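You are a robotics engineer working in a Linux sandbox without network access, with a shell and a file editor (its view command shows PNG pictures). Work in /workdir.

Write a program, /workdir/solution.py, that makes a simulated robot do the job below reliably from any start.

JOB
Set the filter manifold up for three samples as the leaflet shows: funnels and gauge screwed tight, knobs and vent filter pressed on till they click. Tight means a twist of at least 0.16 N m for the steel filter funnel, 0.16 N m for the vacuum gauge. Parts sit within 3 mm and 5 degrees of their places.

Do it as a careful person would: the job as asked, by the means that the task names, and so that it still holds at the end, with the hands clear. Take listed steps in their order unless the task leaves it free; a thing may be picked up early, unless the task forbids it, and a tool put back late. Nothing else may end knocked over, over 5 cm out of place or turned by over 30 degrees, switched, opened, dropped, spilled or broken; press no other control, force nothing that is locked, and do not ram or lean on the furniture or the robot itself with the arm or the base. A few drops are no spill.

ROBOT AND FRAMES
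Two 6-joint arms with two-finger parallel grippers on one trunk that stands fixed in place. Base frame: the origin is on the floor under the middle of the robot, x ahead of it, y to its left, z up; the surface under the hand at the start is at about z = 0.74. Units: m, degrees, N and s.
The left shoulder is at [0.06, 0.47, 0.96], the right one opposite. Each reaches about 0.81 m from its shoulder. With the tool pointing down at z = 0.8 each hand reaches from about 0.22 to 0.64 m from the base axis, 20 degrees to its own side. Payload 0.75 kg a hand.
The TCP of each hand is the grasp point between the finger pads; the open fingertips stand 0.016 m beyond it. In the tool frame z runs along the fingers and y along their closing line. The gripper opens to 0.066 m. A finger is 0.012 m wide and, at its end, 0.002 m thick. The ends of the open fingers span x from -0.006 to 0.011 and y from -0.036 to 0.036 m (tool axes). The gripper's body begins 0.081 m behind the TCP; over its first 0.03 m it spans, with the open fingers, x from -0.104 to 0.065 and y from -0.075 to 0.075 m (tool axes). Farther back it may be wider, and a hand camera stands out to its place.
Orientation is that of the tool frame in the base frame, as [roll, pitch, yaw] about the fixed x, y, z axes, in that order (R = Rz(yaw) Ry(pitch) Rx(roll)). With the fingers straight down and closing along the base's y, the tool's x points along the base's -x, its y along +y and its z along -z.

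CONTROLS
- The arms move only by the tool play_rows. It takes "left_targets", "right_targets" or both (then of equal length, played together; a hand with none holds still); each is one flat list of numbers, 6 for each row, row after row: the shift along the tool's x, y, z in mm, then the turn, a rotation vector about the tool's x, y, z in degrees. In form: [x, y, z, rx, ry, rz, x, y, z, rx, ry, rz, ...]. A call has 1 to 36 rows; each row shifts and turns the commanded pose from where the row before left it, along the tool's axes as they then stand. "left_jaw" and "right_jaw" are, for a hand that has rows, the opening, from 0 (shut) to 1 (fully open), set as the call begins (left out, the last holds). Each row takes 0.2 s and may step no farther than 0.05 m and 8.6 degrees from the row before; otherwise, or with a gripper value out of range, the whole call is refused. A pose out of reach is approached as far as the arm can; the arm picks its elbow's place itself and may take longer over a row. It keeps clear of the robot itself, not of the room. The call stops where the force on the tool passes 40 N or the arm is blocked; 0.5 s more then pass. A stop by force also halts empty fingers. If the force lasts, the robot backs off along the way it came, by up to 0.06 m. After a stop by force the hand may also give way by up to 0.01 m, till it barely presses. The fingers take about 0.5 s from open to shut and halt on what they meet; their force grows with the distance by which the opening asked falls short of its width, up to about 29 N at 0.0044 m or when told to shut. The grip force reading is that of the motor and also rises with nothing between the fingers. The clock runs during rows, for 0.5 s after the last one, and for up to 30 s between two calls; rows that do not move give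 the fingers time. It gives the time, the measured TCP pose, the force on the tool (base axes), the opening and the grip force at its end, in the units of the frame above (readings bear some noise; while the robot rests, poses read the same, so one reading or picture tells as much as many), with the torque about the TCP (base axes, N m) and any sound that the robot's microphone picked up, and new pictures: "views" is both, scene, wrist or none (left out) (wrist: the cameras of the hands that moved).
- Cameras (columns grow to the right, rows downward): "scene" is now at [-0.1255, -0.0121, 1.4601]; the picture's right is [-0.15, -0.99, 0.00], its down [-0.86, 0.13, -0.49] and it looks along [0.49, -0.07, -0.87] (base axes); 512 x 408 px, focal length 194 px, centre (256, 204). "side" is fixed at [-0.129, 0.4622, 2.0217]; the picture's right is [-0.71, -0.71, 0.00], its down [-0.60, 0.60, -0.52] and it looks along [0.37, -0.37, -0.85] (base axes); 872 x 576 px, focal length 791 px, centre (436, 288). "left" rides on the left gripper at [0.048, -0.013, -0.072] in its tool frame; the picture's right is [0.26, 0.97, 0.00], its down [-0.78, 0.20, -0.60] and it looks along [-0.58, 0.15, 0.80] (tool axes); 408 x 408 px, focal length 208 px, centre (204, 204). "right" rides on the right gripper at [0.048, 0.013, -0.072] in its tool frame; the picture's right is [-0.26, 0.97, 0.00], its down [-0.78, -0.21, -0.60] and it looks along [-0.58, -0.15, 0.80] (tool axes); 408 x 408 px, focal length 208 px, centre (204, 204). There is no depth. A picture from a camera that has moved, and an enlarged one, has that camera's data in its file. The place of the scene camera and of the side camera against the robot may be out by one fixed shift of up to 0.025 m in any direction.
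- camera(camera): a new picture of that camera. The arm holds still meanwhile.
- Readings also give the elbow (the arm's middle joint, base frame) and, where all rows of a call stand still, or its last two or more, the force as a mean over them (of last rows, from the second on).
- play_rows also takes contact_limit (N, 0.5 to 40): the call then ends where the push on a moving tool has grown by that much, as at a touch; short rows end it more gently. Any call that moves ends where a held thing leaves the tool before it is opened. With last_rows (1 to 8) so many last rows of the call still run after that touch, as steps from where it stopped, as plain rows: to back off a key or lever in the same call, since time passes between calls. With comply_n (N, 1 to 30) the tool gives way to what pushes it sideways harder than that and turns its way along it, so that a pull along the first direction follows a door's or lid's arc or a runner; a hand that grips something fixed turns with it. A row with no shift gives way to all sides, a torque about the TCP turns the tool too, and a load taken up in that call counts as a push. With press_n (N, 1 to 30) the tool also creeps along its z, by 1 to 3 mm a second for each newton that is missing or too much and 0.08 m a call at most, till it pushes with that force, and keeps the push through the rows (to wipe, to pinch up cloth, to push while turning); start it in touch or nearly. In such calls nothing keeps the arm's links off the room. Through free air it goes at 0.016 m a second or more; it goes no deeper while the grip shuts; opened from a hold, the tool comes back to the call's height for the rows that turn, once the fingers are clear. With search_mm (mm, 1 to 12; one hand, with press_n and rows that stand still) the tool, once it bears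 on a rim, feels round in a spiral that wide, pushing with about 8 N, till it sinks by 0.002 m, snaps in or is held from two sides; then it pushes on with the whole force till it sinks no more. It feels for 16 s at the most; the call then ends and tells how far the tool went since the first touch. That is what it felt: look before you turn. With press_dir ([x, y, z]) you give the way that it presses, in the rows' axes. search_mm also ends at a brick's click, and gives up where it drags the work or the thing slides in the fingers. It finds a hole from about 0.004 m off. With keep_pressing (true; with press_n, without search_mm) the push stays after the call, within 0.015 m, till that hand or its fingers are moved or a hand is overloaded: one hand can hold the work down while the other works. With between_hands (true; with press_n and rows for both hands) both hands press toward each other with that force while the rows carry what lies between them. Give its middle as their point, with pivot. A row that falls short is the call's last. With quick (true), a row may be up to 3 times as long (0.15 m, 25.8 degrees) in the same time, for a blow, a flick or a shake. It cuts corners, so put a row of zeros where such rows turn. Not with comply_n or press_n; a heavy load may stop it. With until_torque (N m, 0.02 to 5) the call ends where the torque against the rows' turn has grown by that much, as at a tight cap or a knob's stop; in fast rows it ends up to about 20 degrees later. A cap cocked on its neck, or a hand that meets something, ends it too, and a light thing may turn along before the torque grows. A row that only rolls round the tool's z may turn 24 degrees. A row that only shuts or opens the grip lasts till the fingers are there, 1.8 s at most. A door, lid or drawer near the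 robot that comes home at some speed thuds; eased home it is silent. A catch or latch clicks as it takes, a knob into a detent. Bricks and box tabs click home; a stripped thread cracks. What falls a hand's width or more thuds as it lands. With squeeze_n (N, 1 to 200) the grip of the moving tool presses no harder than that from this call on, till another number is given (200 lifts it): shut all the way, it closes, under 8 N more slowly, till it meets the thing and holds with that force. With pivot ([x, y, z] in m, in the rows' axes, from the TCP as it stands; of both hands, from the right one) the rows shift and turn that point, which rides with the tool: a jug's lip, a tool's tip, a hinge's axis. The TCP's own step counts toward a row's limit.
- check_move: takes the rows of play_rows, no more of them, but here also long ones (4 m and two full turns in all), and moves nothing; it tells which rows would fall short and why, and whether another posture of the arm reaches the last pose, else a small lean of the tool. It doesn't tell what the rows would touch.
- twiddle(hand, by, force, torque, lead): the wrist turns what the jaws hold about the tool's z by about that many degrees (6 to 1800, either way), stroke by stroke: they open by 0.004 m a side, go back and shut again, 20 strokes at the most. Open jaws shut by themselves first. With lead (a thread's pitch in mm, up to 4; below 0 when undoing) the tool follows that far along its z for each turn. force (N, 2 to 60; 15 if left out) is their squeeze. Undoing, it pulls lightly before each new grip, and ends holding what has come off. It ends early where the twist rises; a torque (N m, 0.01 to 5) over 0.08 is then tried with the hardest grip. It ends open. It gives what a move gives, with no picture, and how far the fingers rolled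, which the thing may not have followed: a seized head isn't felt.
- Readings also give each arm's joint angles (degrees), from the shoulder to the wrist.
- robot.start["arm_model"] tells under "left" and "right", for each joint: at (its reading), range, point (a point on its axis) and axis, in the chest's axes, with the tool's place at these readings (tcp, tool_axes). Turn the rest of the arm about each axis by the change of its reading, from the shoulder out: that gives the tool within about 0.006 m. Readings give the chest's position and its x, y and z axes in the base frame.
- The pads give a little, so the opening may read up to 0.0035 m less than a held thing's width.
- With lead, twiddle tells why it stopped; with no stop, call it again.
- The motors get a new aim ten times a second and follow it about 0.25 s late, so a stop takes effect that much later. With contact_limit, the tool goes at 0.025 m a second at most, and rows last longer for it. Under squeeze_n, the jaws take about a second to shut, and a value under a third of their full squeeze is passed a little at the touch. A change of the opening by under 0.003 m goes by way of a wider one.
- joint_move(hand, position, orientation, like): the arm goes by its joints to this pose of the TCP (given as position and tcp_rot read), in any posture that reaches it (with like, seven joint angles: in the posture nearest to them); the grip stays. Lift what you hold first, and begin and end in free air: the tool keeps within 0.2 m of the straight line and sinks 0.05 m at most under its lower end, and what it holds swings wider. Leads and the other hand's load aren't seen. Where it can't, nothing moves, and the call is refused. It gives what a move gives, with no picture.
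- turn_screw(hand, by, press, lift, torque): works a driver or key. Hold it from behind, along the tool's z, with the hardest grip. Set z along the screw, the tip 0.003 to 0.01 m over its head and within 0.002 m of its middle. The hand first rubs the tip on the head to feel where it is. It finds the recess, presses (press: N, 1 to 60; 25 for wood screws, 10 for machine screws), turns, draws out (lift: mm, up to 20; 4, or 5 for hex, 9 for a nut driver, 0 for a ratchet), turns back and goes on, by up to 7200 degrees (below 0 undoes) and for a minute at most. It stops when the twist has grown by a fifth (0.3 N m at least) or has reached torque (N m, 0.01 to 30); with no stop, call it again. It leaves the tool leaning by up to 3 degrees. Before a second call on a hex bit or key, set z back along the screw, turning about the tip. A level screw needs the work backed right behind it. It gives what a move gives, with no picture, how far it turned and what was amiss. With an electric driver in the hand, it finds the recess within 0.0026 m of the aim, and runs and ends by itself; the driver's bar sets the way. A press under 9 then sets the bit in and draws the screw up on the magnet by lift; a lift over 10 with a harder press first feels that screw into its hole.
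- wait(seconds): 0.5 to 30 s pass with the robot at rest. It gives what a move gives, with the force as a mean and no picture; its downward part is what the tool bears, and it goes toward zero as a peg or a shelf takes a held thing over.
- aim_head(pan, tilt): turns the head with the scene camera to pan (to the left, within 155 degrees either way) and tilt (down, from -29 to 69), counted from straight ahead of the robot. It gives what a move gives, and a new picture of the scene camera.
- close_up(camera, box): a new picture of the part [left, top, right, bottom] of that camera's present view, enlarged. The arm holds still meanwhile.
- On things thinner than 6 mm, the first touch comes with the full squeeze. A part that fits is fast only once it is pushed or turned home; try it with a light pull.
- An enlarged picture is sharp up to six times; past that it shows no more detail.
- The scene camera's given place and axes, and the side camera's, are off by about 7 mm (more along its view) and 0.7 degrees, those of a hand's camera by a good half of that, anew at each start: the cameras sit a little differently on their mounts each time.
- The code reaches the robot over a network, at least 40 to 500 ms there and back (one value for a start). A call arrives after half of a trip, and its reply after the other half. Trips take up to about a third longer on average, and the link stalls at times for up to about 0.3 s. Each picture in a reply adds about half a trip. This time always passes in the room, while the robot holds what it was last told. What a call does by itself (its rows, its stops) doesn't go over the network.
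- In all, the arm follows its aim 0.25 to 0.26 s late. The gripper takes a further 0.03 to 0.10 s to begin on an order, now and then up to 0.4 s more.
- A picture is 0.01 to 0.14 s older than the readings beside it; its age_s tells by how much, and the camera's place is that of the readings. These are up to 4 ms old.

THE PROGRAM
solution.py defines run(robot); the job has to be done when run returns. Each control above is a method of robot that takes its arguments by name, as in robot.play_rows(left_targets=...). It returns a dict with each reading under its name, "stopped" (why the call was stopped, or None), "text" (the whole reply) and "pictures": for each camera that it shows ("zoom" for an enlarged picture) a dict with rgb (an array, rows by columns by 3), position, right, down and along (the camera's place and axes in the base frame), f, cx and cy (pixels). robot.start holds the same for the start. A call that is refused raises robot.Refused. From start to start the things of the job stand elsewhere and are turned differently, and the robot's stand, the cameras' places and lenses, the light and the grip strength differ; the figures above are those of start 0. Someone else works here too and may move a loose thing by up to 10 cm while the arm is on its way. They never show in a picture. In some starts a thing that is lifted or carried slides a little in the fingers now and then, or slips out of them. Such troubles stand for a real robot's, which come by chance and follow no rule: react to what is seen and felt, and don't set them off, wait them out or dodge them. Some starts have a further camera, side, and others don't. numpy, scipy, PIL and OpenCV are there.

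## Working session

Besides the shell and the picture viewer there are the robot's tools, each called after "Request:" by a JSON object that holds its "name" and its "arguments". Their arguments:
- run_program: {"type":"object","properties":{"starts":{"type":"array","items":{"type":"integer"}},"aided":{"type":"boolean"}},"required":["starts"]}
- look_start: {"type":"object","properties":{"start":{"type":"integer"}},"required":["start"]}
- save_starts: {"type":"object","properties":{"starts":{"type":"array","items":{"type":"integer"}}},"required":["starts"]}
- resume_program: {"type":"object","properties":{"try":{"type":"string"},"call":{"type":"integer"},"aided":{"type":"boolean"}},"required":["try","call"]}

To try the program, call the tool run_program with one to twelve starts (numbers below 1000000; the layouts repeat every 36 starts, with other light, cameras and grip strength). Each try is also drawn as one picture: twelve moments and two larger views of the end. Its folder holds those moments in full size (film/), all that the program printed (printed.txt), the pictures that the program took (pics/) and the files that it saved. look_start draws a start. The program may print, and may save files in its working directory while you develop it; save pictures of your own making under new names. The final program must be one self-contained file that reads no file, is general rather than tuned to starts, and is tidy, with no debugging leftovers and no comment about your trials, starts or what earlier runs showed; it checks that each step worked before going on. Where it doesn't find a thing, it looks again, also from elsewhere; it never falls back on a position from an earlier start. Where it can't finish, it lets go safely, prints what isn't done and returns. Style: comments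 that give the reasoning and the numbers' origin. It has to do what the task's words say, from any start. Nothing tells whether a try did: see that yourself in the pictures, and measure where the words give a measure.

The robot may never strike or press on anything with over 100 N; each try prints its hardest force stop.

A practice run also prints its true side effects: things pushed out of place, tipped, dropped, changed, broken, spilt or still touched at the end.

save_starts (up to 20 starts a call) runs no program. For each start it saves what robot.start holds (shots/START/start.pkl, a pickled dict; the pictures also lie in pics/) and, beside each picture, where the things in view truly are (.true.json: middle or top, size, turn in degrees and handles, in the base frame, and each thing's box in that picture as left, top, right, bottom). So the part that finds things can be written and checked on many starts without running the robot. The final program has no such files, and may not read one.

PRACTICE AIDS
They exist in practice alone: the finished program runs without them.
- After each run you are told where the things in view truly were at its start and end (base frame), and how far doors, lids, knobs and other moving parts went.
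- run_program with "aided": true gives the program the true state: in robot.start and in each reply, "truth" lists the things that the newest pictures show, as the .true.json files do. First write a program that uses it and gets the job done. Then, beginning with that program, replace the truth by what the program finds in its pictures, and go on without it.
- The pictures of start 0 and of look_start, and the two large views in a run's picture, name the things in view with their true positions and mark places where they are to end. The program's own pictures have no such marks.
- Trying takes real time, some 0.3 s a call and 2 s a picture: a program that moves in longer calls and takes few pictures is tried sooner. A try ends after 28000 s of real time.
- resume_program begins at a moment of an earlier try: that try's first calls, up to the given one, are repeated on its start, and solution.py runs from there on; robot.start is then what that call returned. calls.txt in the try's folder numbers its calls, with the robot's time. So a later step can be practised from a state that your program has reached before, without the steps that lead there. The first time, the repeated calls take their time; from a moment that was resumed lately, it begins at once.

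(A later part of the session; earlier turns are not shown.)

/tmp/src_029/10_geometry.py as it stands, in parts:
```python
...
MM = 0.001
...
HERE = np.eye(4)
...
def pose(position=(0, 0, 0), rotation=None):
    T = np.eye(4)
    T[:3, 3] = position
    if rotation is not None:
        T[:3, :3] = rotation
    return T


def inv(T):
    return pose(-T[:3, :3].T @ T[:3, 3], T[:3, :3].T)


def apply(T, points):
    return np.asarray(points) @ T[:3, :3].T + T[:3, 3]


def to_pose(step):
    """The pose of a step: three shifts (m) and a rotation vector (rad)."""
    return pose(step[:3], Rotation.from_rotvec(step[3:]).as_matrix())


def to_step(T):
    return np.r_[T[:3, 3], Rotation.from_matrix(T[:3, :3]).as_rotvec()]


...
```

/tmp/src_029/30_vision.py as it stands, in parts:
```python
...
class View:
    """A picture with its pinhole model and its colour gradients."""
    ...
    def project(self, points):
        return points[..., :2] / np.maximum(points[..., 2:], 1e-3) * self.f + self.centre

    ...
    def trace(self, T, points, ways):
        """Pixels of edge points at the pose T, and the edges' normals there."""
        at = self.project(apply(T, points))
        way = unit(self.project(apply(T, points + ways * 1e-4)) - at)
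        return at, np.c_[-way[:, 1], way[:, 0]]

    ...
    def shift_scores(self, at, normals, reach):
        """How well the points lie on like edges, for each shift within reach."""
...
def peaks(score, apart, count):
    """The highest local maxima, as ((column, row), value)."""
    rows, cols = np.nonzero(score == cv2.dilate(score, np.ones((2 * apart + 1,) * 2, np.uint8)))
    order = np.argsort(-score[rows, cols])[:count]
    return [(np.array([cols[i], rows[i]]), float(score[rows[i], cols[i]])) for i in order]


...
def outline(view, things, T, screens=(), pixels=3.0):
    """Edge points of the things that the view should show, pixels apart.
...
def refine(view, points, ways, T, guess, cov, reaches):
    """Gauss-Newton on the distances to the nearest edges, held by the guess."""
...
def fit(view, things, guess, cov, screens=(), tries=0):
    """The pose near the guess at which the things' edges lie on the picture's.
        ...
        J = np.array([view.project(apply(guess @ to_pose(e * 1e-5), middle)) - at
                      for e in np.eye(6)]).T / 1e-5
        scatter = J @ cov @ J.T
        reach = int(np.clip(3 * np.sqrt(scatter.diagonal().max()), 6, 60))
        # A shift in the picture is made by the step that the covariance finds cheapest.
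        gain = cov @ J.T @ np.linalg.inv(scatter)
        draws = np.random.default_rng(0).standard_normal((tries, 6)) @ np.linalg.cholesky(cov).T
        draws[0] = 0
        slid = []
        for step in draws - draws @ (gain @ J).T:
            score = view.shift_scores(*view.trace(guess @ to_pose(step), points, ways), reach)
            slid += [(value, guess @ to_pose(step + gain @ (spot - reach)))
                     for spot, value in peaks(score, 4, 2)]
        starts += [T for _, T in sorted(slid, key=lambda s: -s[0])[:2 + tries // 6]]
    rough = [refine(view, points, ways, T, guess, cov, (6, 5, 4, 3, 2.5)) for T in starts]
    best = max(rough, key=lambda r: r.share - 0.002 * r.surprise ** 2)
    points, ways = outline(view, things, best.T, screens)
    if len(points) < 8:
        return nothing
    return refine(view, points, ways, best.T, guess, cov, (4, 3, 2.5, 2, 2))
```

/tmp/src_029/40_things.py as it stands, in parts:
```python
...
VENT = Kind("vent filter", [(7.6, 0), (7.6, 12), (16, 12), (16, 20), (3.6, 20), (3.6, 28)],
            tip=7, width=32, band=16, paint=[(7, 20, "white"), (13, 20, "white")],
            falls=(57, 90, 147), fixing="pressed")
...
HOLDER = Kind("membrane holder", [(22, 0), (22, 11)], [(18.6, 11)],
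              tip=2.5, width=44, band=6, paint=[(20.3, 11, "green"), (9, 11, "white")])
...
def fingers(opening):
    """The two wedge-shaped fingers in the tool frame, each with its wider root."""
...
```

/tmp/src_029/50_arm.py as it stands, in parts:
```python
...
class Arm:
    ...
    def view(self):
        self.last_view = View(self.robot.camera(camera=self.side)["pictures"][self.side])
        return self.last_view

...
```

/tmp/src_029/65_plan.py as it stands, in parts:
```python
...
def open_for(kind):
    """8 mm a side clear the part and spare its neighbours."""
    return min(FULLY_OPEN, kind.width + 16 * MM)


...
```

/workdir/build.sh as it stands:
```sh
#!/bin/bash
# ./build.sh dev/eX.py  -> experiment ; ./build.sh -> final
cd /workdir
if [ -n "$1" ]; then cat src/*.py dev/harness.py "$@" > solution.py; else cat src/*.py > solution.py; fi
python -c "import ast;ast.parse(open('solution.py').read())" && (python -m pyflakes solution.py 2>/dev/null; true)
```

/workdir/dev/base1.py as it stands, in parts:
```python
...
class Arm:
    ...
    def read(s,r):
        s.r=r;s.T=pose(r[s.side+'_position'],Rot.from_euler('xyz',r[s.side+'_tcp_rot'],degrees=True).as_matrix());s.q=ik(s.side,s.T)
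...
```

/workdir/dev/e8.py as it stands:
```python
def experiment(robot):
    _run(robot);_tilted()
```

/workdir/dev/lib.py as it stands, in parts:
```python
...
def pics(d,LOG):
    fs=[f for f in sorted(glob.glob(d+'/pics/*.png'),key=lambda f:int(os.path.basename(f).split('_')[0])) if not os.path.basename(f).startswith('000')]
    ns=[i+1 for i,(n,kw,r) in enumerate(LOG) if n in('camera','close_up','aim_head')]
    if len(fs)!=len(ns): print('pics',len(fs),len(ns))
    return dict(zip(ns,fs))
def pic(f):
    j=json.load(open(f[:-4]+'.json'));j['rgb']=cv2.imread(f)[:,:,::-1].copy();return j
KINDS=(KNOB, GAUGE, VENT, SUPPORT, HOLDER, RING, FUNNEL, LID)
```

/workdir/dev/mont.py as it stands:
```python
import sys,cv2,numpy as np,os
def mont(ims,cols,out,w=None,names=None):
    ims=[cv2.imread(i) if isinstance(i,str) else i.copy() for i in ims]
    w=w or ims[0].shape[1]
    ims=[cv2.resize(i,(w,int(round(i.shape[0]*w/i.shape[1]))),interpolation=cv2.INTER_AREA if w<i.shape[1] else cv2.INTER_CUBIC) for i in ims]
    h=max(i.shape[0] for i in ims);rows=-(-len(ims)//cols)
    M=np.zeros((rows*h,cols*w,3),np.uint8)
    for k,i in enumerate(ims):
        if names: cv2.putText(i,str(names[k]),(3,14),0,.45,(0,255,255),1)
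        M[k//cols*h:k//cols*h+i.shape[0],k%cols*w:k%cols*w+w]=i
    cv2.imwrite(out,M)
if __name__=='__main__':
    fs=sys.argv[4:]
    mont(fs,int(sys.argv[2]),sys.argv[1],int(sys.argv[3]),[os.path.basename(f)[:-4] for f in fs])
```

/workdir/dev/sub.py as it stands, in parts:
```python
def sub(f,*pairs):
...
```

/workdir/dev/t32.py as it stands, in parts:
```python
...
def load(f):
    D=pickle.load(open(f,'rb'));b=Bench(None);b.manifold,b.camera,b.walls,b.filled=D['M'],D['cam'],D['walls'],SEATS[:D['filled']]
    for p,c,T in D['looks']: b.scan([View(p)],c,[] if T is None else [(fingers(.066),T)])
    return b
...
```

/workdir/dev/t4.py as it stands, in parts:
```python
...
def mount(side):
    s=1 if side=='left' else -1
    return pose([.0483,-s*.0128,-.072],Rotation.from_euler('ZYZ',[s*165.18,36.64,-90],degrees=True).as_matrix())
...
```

```bash
cd /workdir && sed -n 143,168p runs/029_start161/printed.txt | cut -c1-150; cd dev; python - <<'EOF'
from lib import *
d='../runs/029_start161/'
mont([cv2.imread(d+'f%04d.jpg'%n) for n in (233,254,256)],3,'/tmp/a.png',540)
EOF
```

```text
   #230 fit inspect holder sh 0.80 n 139 sur 0.8 [ 0.7  0.6  0.7  0.3  0.6 -0. ]
   #230 fit perched holder sh 0.80 n 139 sur 1.1 [ 0.7  0.5 -3.2  0.3  0.7 -0.1]
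#230 t=552 PLAN holder cost 10.0 L22 yaw -105->-60 [570.1 165. ] via [340.   -6.1] 
   #233 fit sight_part holder sh 0.45 n 89 sur 2.3 [ 5.5  8.8 -2.7 -0.1 -0.2  0.1]
Setback: the membrane holder is not where it was.
#233 t=569 CLEAR []
#241 missing ['holder']
   #243 fit sight_manifold  sh 0.63 n 534 sur 0.6 [-0.4 -0.2 -0.2  0.   0.1  0.1]
   #243 fit inspect holder sh 0.49 n 76 sur 3.4 [-3.1 -2.8 -1.2  0.  -3.7 -0.6]
   #243 fit perched holder sh 0.72 n 111 sur 4.8 [-2.3  0.8 -9.9 15.7 -4.6 -5.1]
#243 missing ['holder']
#245 missing ['holder']
#247 missing ['holder']
#249 missing ['holder']
#252 t=621 PLAN holder cost 11.2 L22 yaw -105->-60 [573.3 165. ] via [340.   -6.1] 
   #254 fit sight_part holder sh 0.45 n 90 sur 1.9 [ 3.4  9.8 -0.4 -0.1 -0.1  0. ]
   #256 fit sight_part holder sh 0.92 n 205 sur 1.1 [-1.8 -3.6 -0.2 -0.2  0.   0. ]
   #264 fit look holder sh 0.90 n 182 sur 0.6 [-0.4 -0.2 -0.4 -0.2 -0.2  0. ]
#267 t=656 PLAN holder cost 3.2 R0 yaw 15->30 [340.   -6.1]  
   #270 fit sight_part holder sh 0.82 n 139 sur 0.7 [-3.5 -0.3 -0.1  0.1 -0.  -0. ]
   #272 fit sight_part holder sh 0.86 n 170 sur 0.4 [ 0.4 -0.1 -0.1  0.1  0.1 -0. ]
   PLAN view yaw 0 cost 2.6
   #279 fit look holder sh 0.77 n 141 sur 0.5 [ 0.1  0.1 -0.5  0.3 -0.1 -0. ]
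   #279 fit sight_manifold  sh 0.65 n 890 sur 0.8 [-0.1  0.3  0.6  0.1  0.1 -0.1]
   #281 fit look holder sh 0.80 n 146 sur 0.4 [-0.1  0.   0.2 -0.4  0.5 -0. ]
   #281 fit sight_manifold  sh 0.66 n 801 sur 0.5 [-0.1 -0.1 -0.1  0.   0.1 -0. ]
```

View /tmp/a.png

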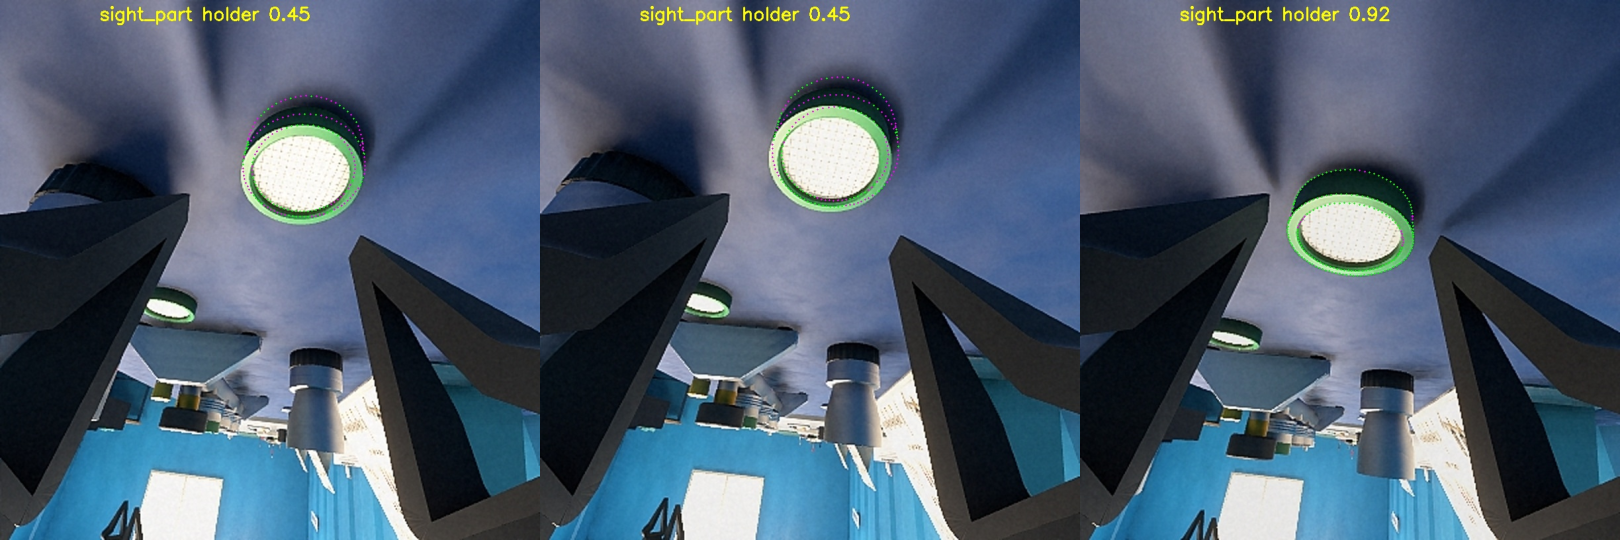

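```bash
cd /workdir/dev && cat > t61.py <<'EOF'
from lib import *
d='../runs/029_start161'
LOG,DATA=pickle.load(open(d+'/log.pkl','rb'));P=pics(d,LOG)
D0=pickle.load(open(d+'/s0230.pkl','rb'));mount={a['side']:a['mount'] for a in D0['arms']}
ims=[]
for e in DATA:
    if e[0]=='fit' and e[1] in(233,254):
        n=e[1];view=View(pic(P[n]));scr=[(fingers(.06),inv(mount['left']))];guess,cov=e[4],e[5];th=[(HOLDER.shape,HERE)]
        print(n,np.sqrt(cov.diagonal())*U,[(t,round(fit(view,th,guess,cov,scr,t).share,2)) for t in (6,12,30,60,120,200)])
        p,w=outline(view,th,guess,scr,5.)
        s=view.shift_scores(*view.trace(guess,p,w),30);print([(tuple(a-30),round(b,2)) for a,b in peaks(s,4,6)])
        ims.append(cv2.cvtColor(cv2.resize(np.uint8(np.clip(s*800+60,0,255)),(408,408),interpolation=0),cv2.COLOR_GRAY2BGR))
        ims.append(cv2.cvtColor(np.uint8(np.clip(norm(view.field,axis=2)*300,0,255)),cv2.COLOR_GRAY2BGR))
mont(ims,4,'/tmp/a.png',408)
EOF
python t61.py
```

```text
233 [5.4078 5.7475 1.8945 0.4067 0.43   0.4092] [(6, 0.44), (12, 0.42), (30, 0.45), (60, 0.43), (120, 0.43), (200, 0.87)]
[((np.int64(12), np.int64(-15)), 0.29), ((np.int64(14), np.int64(-7)), 0.15), ((np.int64(20), np.int64(-30)), 0.05), ((np.int64(13), np.int64(7)), 0.05), ((np.int64(-30), np.int64(7)), 0.0), ((np.int64(13), np.int64(27)), -0.0)]
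254 [5.4108 5.7676 1.9026 0.4047 0.4311 0.409 ] [(6, 0.37), (12, 0.45), (30, 0.45), (60, 0.45), (120, 0.45), (200, 0.45)]
[((np.int64(5), np.int64(-16)), 0.29), ((np.int64(5), np.int64(-26)), 0.09), ((np.int64(3), np.int64(7)), 0.05), ((np.int64(-16), np.int64(4)), 0.01), ((np.int64(-30), np.int64(28)), 0.01), ((np.int64(-30), np.int64(6)), 0.0)]
```

View /tmp/a.png

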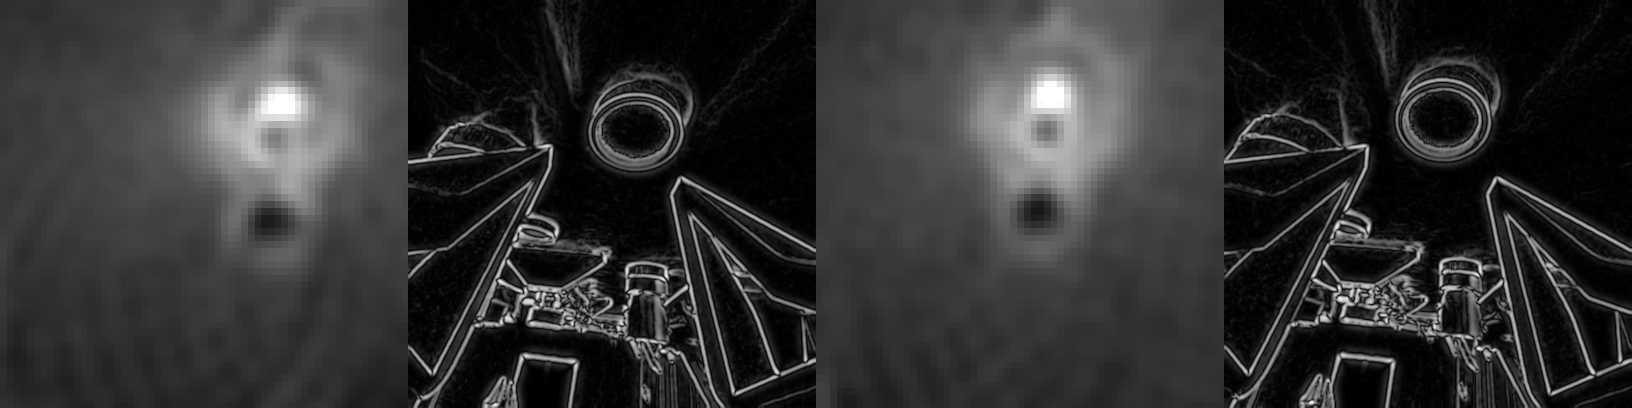

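```bash
cd /workdir/dev && cat >> t61.py <<'EOF'
e=next(e for e in DATA if e[1]==233);view=View(pic(P[233]));guess,cov=e[4],e[5];p,w=outline(view,th,guess,scr,5.);m=p.mean(0)
for t in (30,200):
    f=fit(view,th,guess,cov,scr,t);print(f.share,view.project(apply(f.T,m))-view.project(apply(guess,m)),to_step(inv(guess)@f.T)*U)
import lib
_r=refine
def spy(view,p,w,T,g,c,re):
    f=_r(view,p,w,T,g,c,re);print('  start',(view.project(apply(T,m))-view.project(apply(g,m))).round(1),(to_step(inv(g)@T)*U).round(1),'->',(view.project(apply(f.T,m))-view.project(apply(g,m))).round(1),round(f.share,2),'| small reach',round(_r(view,p,w,T,g,c,(3,3,2.5,2.5)).share,2));return f
lib.refine=spy
fit(view,th,guess,cov,scr,30)
EOF
python t61.py | tail -12
```

```text
[((np.int64(5), np.int64(-16)), 0.29), ((np.int64(5), np.int64(-26)), 0.09), ((np.int64(3), np.int64(7)), 0.05), ((np.int64(-16), np.int64(4)), 0.01), ((np.int64(-30), np.int64(28)), 0.01), ((np.int64(-30), np.int64(6)), 0.0)]
0.4494949494949495 [ 12.2465 -17.7364] [ 5.4535  8.7729 -2.6798 -0.1412 -0.1657  0.1415]
0.8731707317073171 [ 10.492  -10.7535] [ 4.8497  6.5798 -0.2763 -0.2049 -0.0747  0.035 ]
  start [0. 0.] [0. 0. 0. 0. 0. 0.] -> [ 4.  -2.8] 0.32 | small reach 0.18
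  start [ 12.1 -15.4] [ 5.4 10.4  1.4 -0.4  0.  -0.1] -> [ 12.9 -17.4] 0.39 | small reach 0.41
  start [ 12.1 -15.4] [ 5.3 10.3  1.2 -0.1  0.3  0.1] -> [ 12.8 -17.4] 0.41 | small reach 0.39
  start [ 12.1 -15.4] [ 5.3 10.2  1.   0.1  0.3  0.5] -> [ 12.9 -17.4] 0.39 | small reach 0.39
  start [ 13.1 -15.3] [ 5.9  9.7  0.7 -1.  -0.2  0.3] -> [ 14.8 -16.2] 0.39 | small reach 0.43
  start [ 13.3 -14.4] [ 5.9 10.4  2.  -0.2 -0.1 -0.7] -> [ 15.3 -15.9] 0.4 | small reach 0.46
  start [ 13.2 -14.4] [ 6.  10.2  1.9 -0.7 -0.4  0.3] -> [ 15.  -16.1] 0.38 | small reach 0.45
  start [ 13.  -15.2] [ 5.9  9.4  0.2 -0.6 -0.2  0.3] -> [ 14.5 -16.4] 0.4 | small reach 0.41
  start [ 12.8 -17.4] [ 5.7  9.1 -2.  -0.2 -0.2  0.1] -> [ 12.2 -17.7] 0.45 | small reach 0.43
```

```bash
cd /workdir && python - <<'EOF'
exec(open('dev/sub.py').read())
sub('src/30_vision.py',(('        slid = []\n','    rough = [refine('),'''
        def slide(step):
            score = view.shift_scores(*view.trace(guess @ to_pose(step), points, ways), reach)
            return [(value, step + gain @ (spot - reach)) for spot, value in peaks(score, 4, 2)]

        slid = sorted((s for step in draws - draws @ (gain @ J).T for s in slide(step)), key=lambda s: -s[0])
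        # From close by an outline changes as it shifts, so the best are slid once more.
        steps = [step for _, step in slid[:2 + tries // 6]] + [step for _, step in slide(slid[0][1])]
        starts += [guess @ to_pose(step) for step in steps]
'''),("so the best are slid once more","so the very best is slid once more"))
EOF
cd dev; python t61.py | grep -v start | head -3
cat > t62.py <<'EOF'
# regression of fit on logged first looks
from lib import *
def short(k): return 'vent' if k is VENT else k.name.split()[-1]
K={short(k):k for k in KINDS};rng=np.random.default_rng(1);bad=Counter();tot=Counter()
for d in sorted(sum([glob.glob('../runs/%s_*'%a) for a in sys.argv[1:]],[])):
    LOG,DATA=pickle.load(open(d+'/log.pkl','rb'));P=pics(d,LOG)
    D0=pickle.load(open(sorted(glob.glob(d+'/s[0-9]*.pkl'))[0],'rb'));mount={a['side']:a['mount'] for a in D0['arms']}
    for i,e in enumerate(DATA):
        if e[0]=='fit' and e[2]=='sight_part' and DATA[i-1][2]!='sight_part' and e[6][2]>.5:
            n=e[1];side=LOG[n-1][1]['camera'];view=View(pic(P[n]));k=K[e[3]]
            scr=[(fingers(open_for(k)),inv(mount[side]))];T=e[6][0]
            for r in range(3):
                a=rng.uniform(0,6.3);g=T@pose(np.array([np.cos(a),np.sin(a),0])*rng.uniform(6,14)*MM+Z*rng.normal()*1.5*MM)
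                f=fit(view,[(k.shape,HERE)],g,e[5],scr,30);tot[e[3]]+=1
                if f.share<e[6][2]-.2: bad[e[3]]+=1
print(bad,tot)
EOF
(SRC=/tmp/src_029 python t62.py 029 > /tmp/o1.txt &  time python t62.py 029 > /tmp/o2.txt; wait); cat /tmp/o1.txt /tmp/o2.txt
```

```text
233 [5.4078 5.7475 1.8945 0.4067 0.43   0.4092] [(6, 0.86), (12, 0.86), (30, 0.86), (60, 0.86), (120, 0.86), (200, 0.86)]
[((np.int64(12), np.int64(-15)), 0.29), ((np.int64(14), np.int64(-7)), 0.15), ((np.int64(20), np.int64(-30)), 0.05), ((np.int64(13), np.int64(7)), 0.05), ((np.int64(-30), np.int64(7)), 0.0), ((np.int64(13), np.int64(27)), -0.0)]
254 [5.4108 5.7676 1.9026 0.4047 0.4311 0.409 ] [(6, 0.86), (12, 0.86), (30, 0.86), (60, 0.86), (120, 0.86), (200, 0.86)]
Counter({'holder': 27, 'funnel': 10, 'gauge': 3, 'support': 2, 'ring': 1}) Counter({'funnel': 204, 'holder': 177, 'support': 162, 'lid': 111, 'ring': 108, 'knob': 105, 'gauge': 36, 'vent': 33})
Counter({'holder': 3, 'gauge': 1, 'support': 1, 'funnel': 1}) Counter({'funnel': 204, 'holder': 177, 'support': 162, 'lid': 111, 'ring': 108, 'knob': 105, 'gauge': 36, 'vent': 33})
real	1m52.609s
user	3m32.177s
sys	0m1.563s
```

```bash
cd /workdir && ./build.sh dev/e8.py && awk 'length>110' src/*.py
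```

```text
(no output)
```

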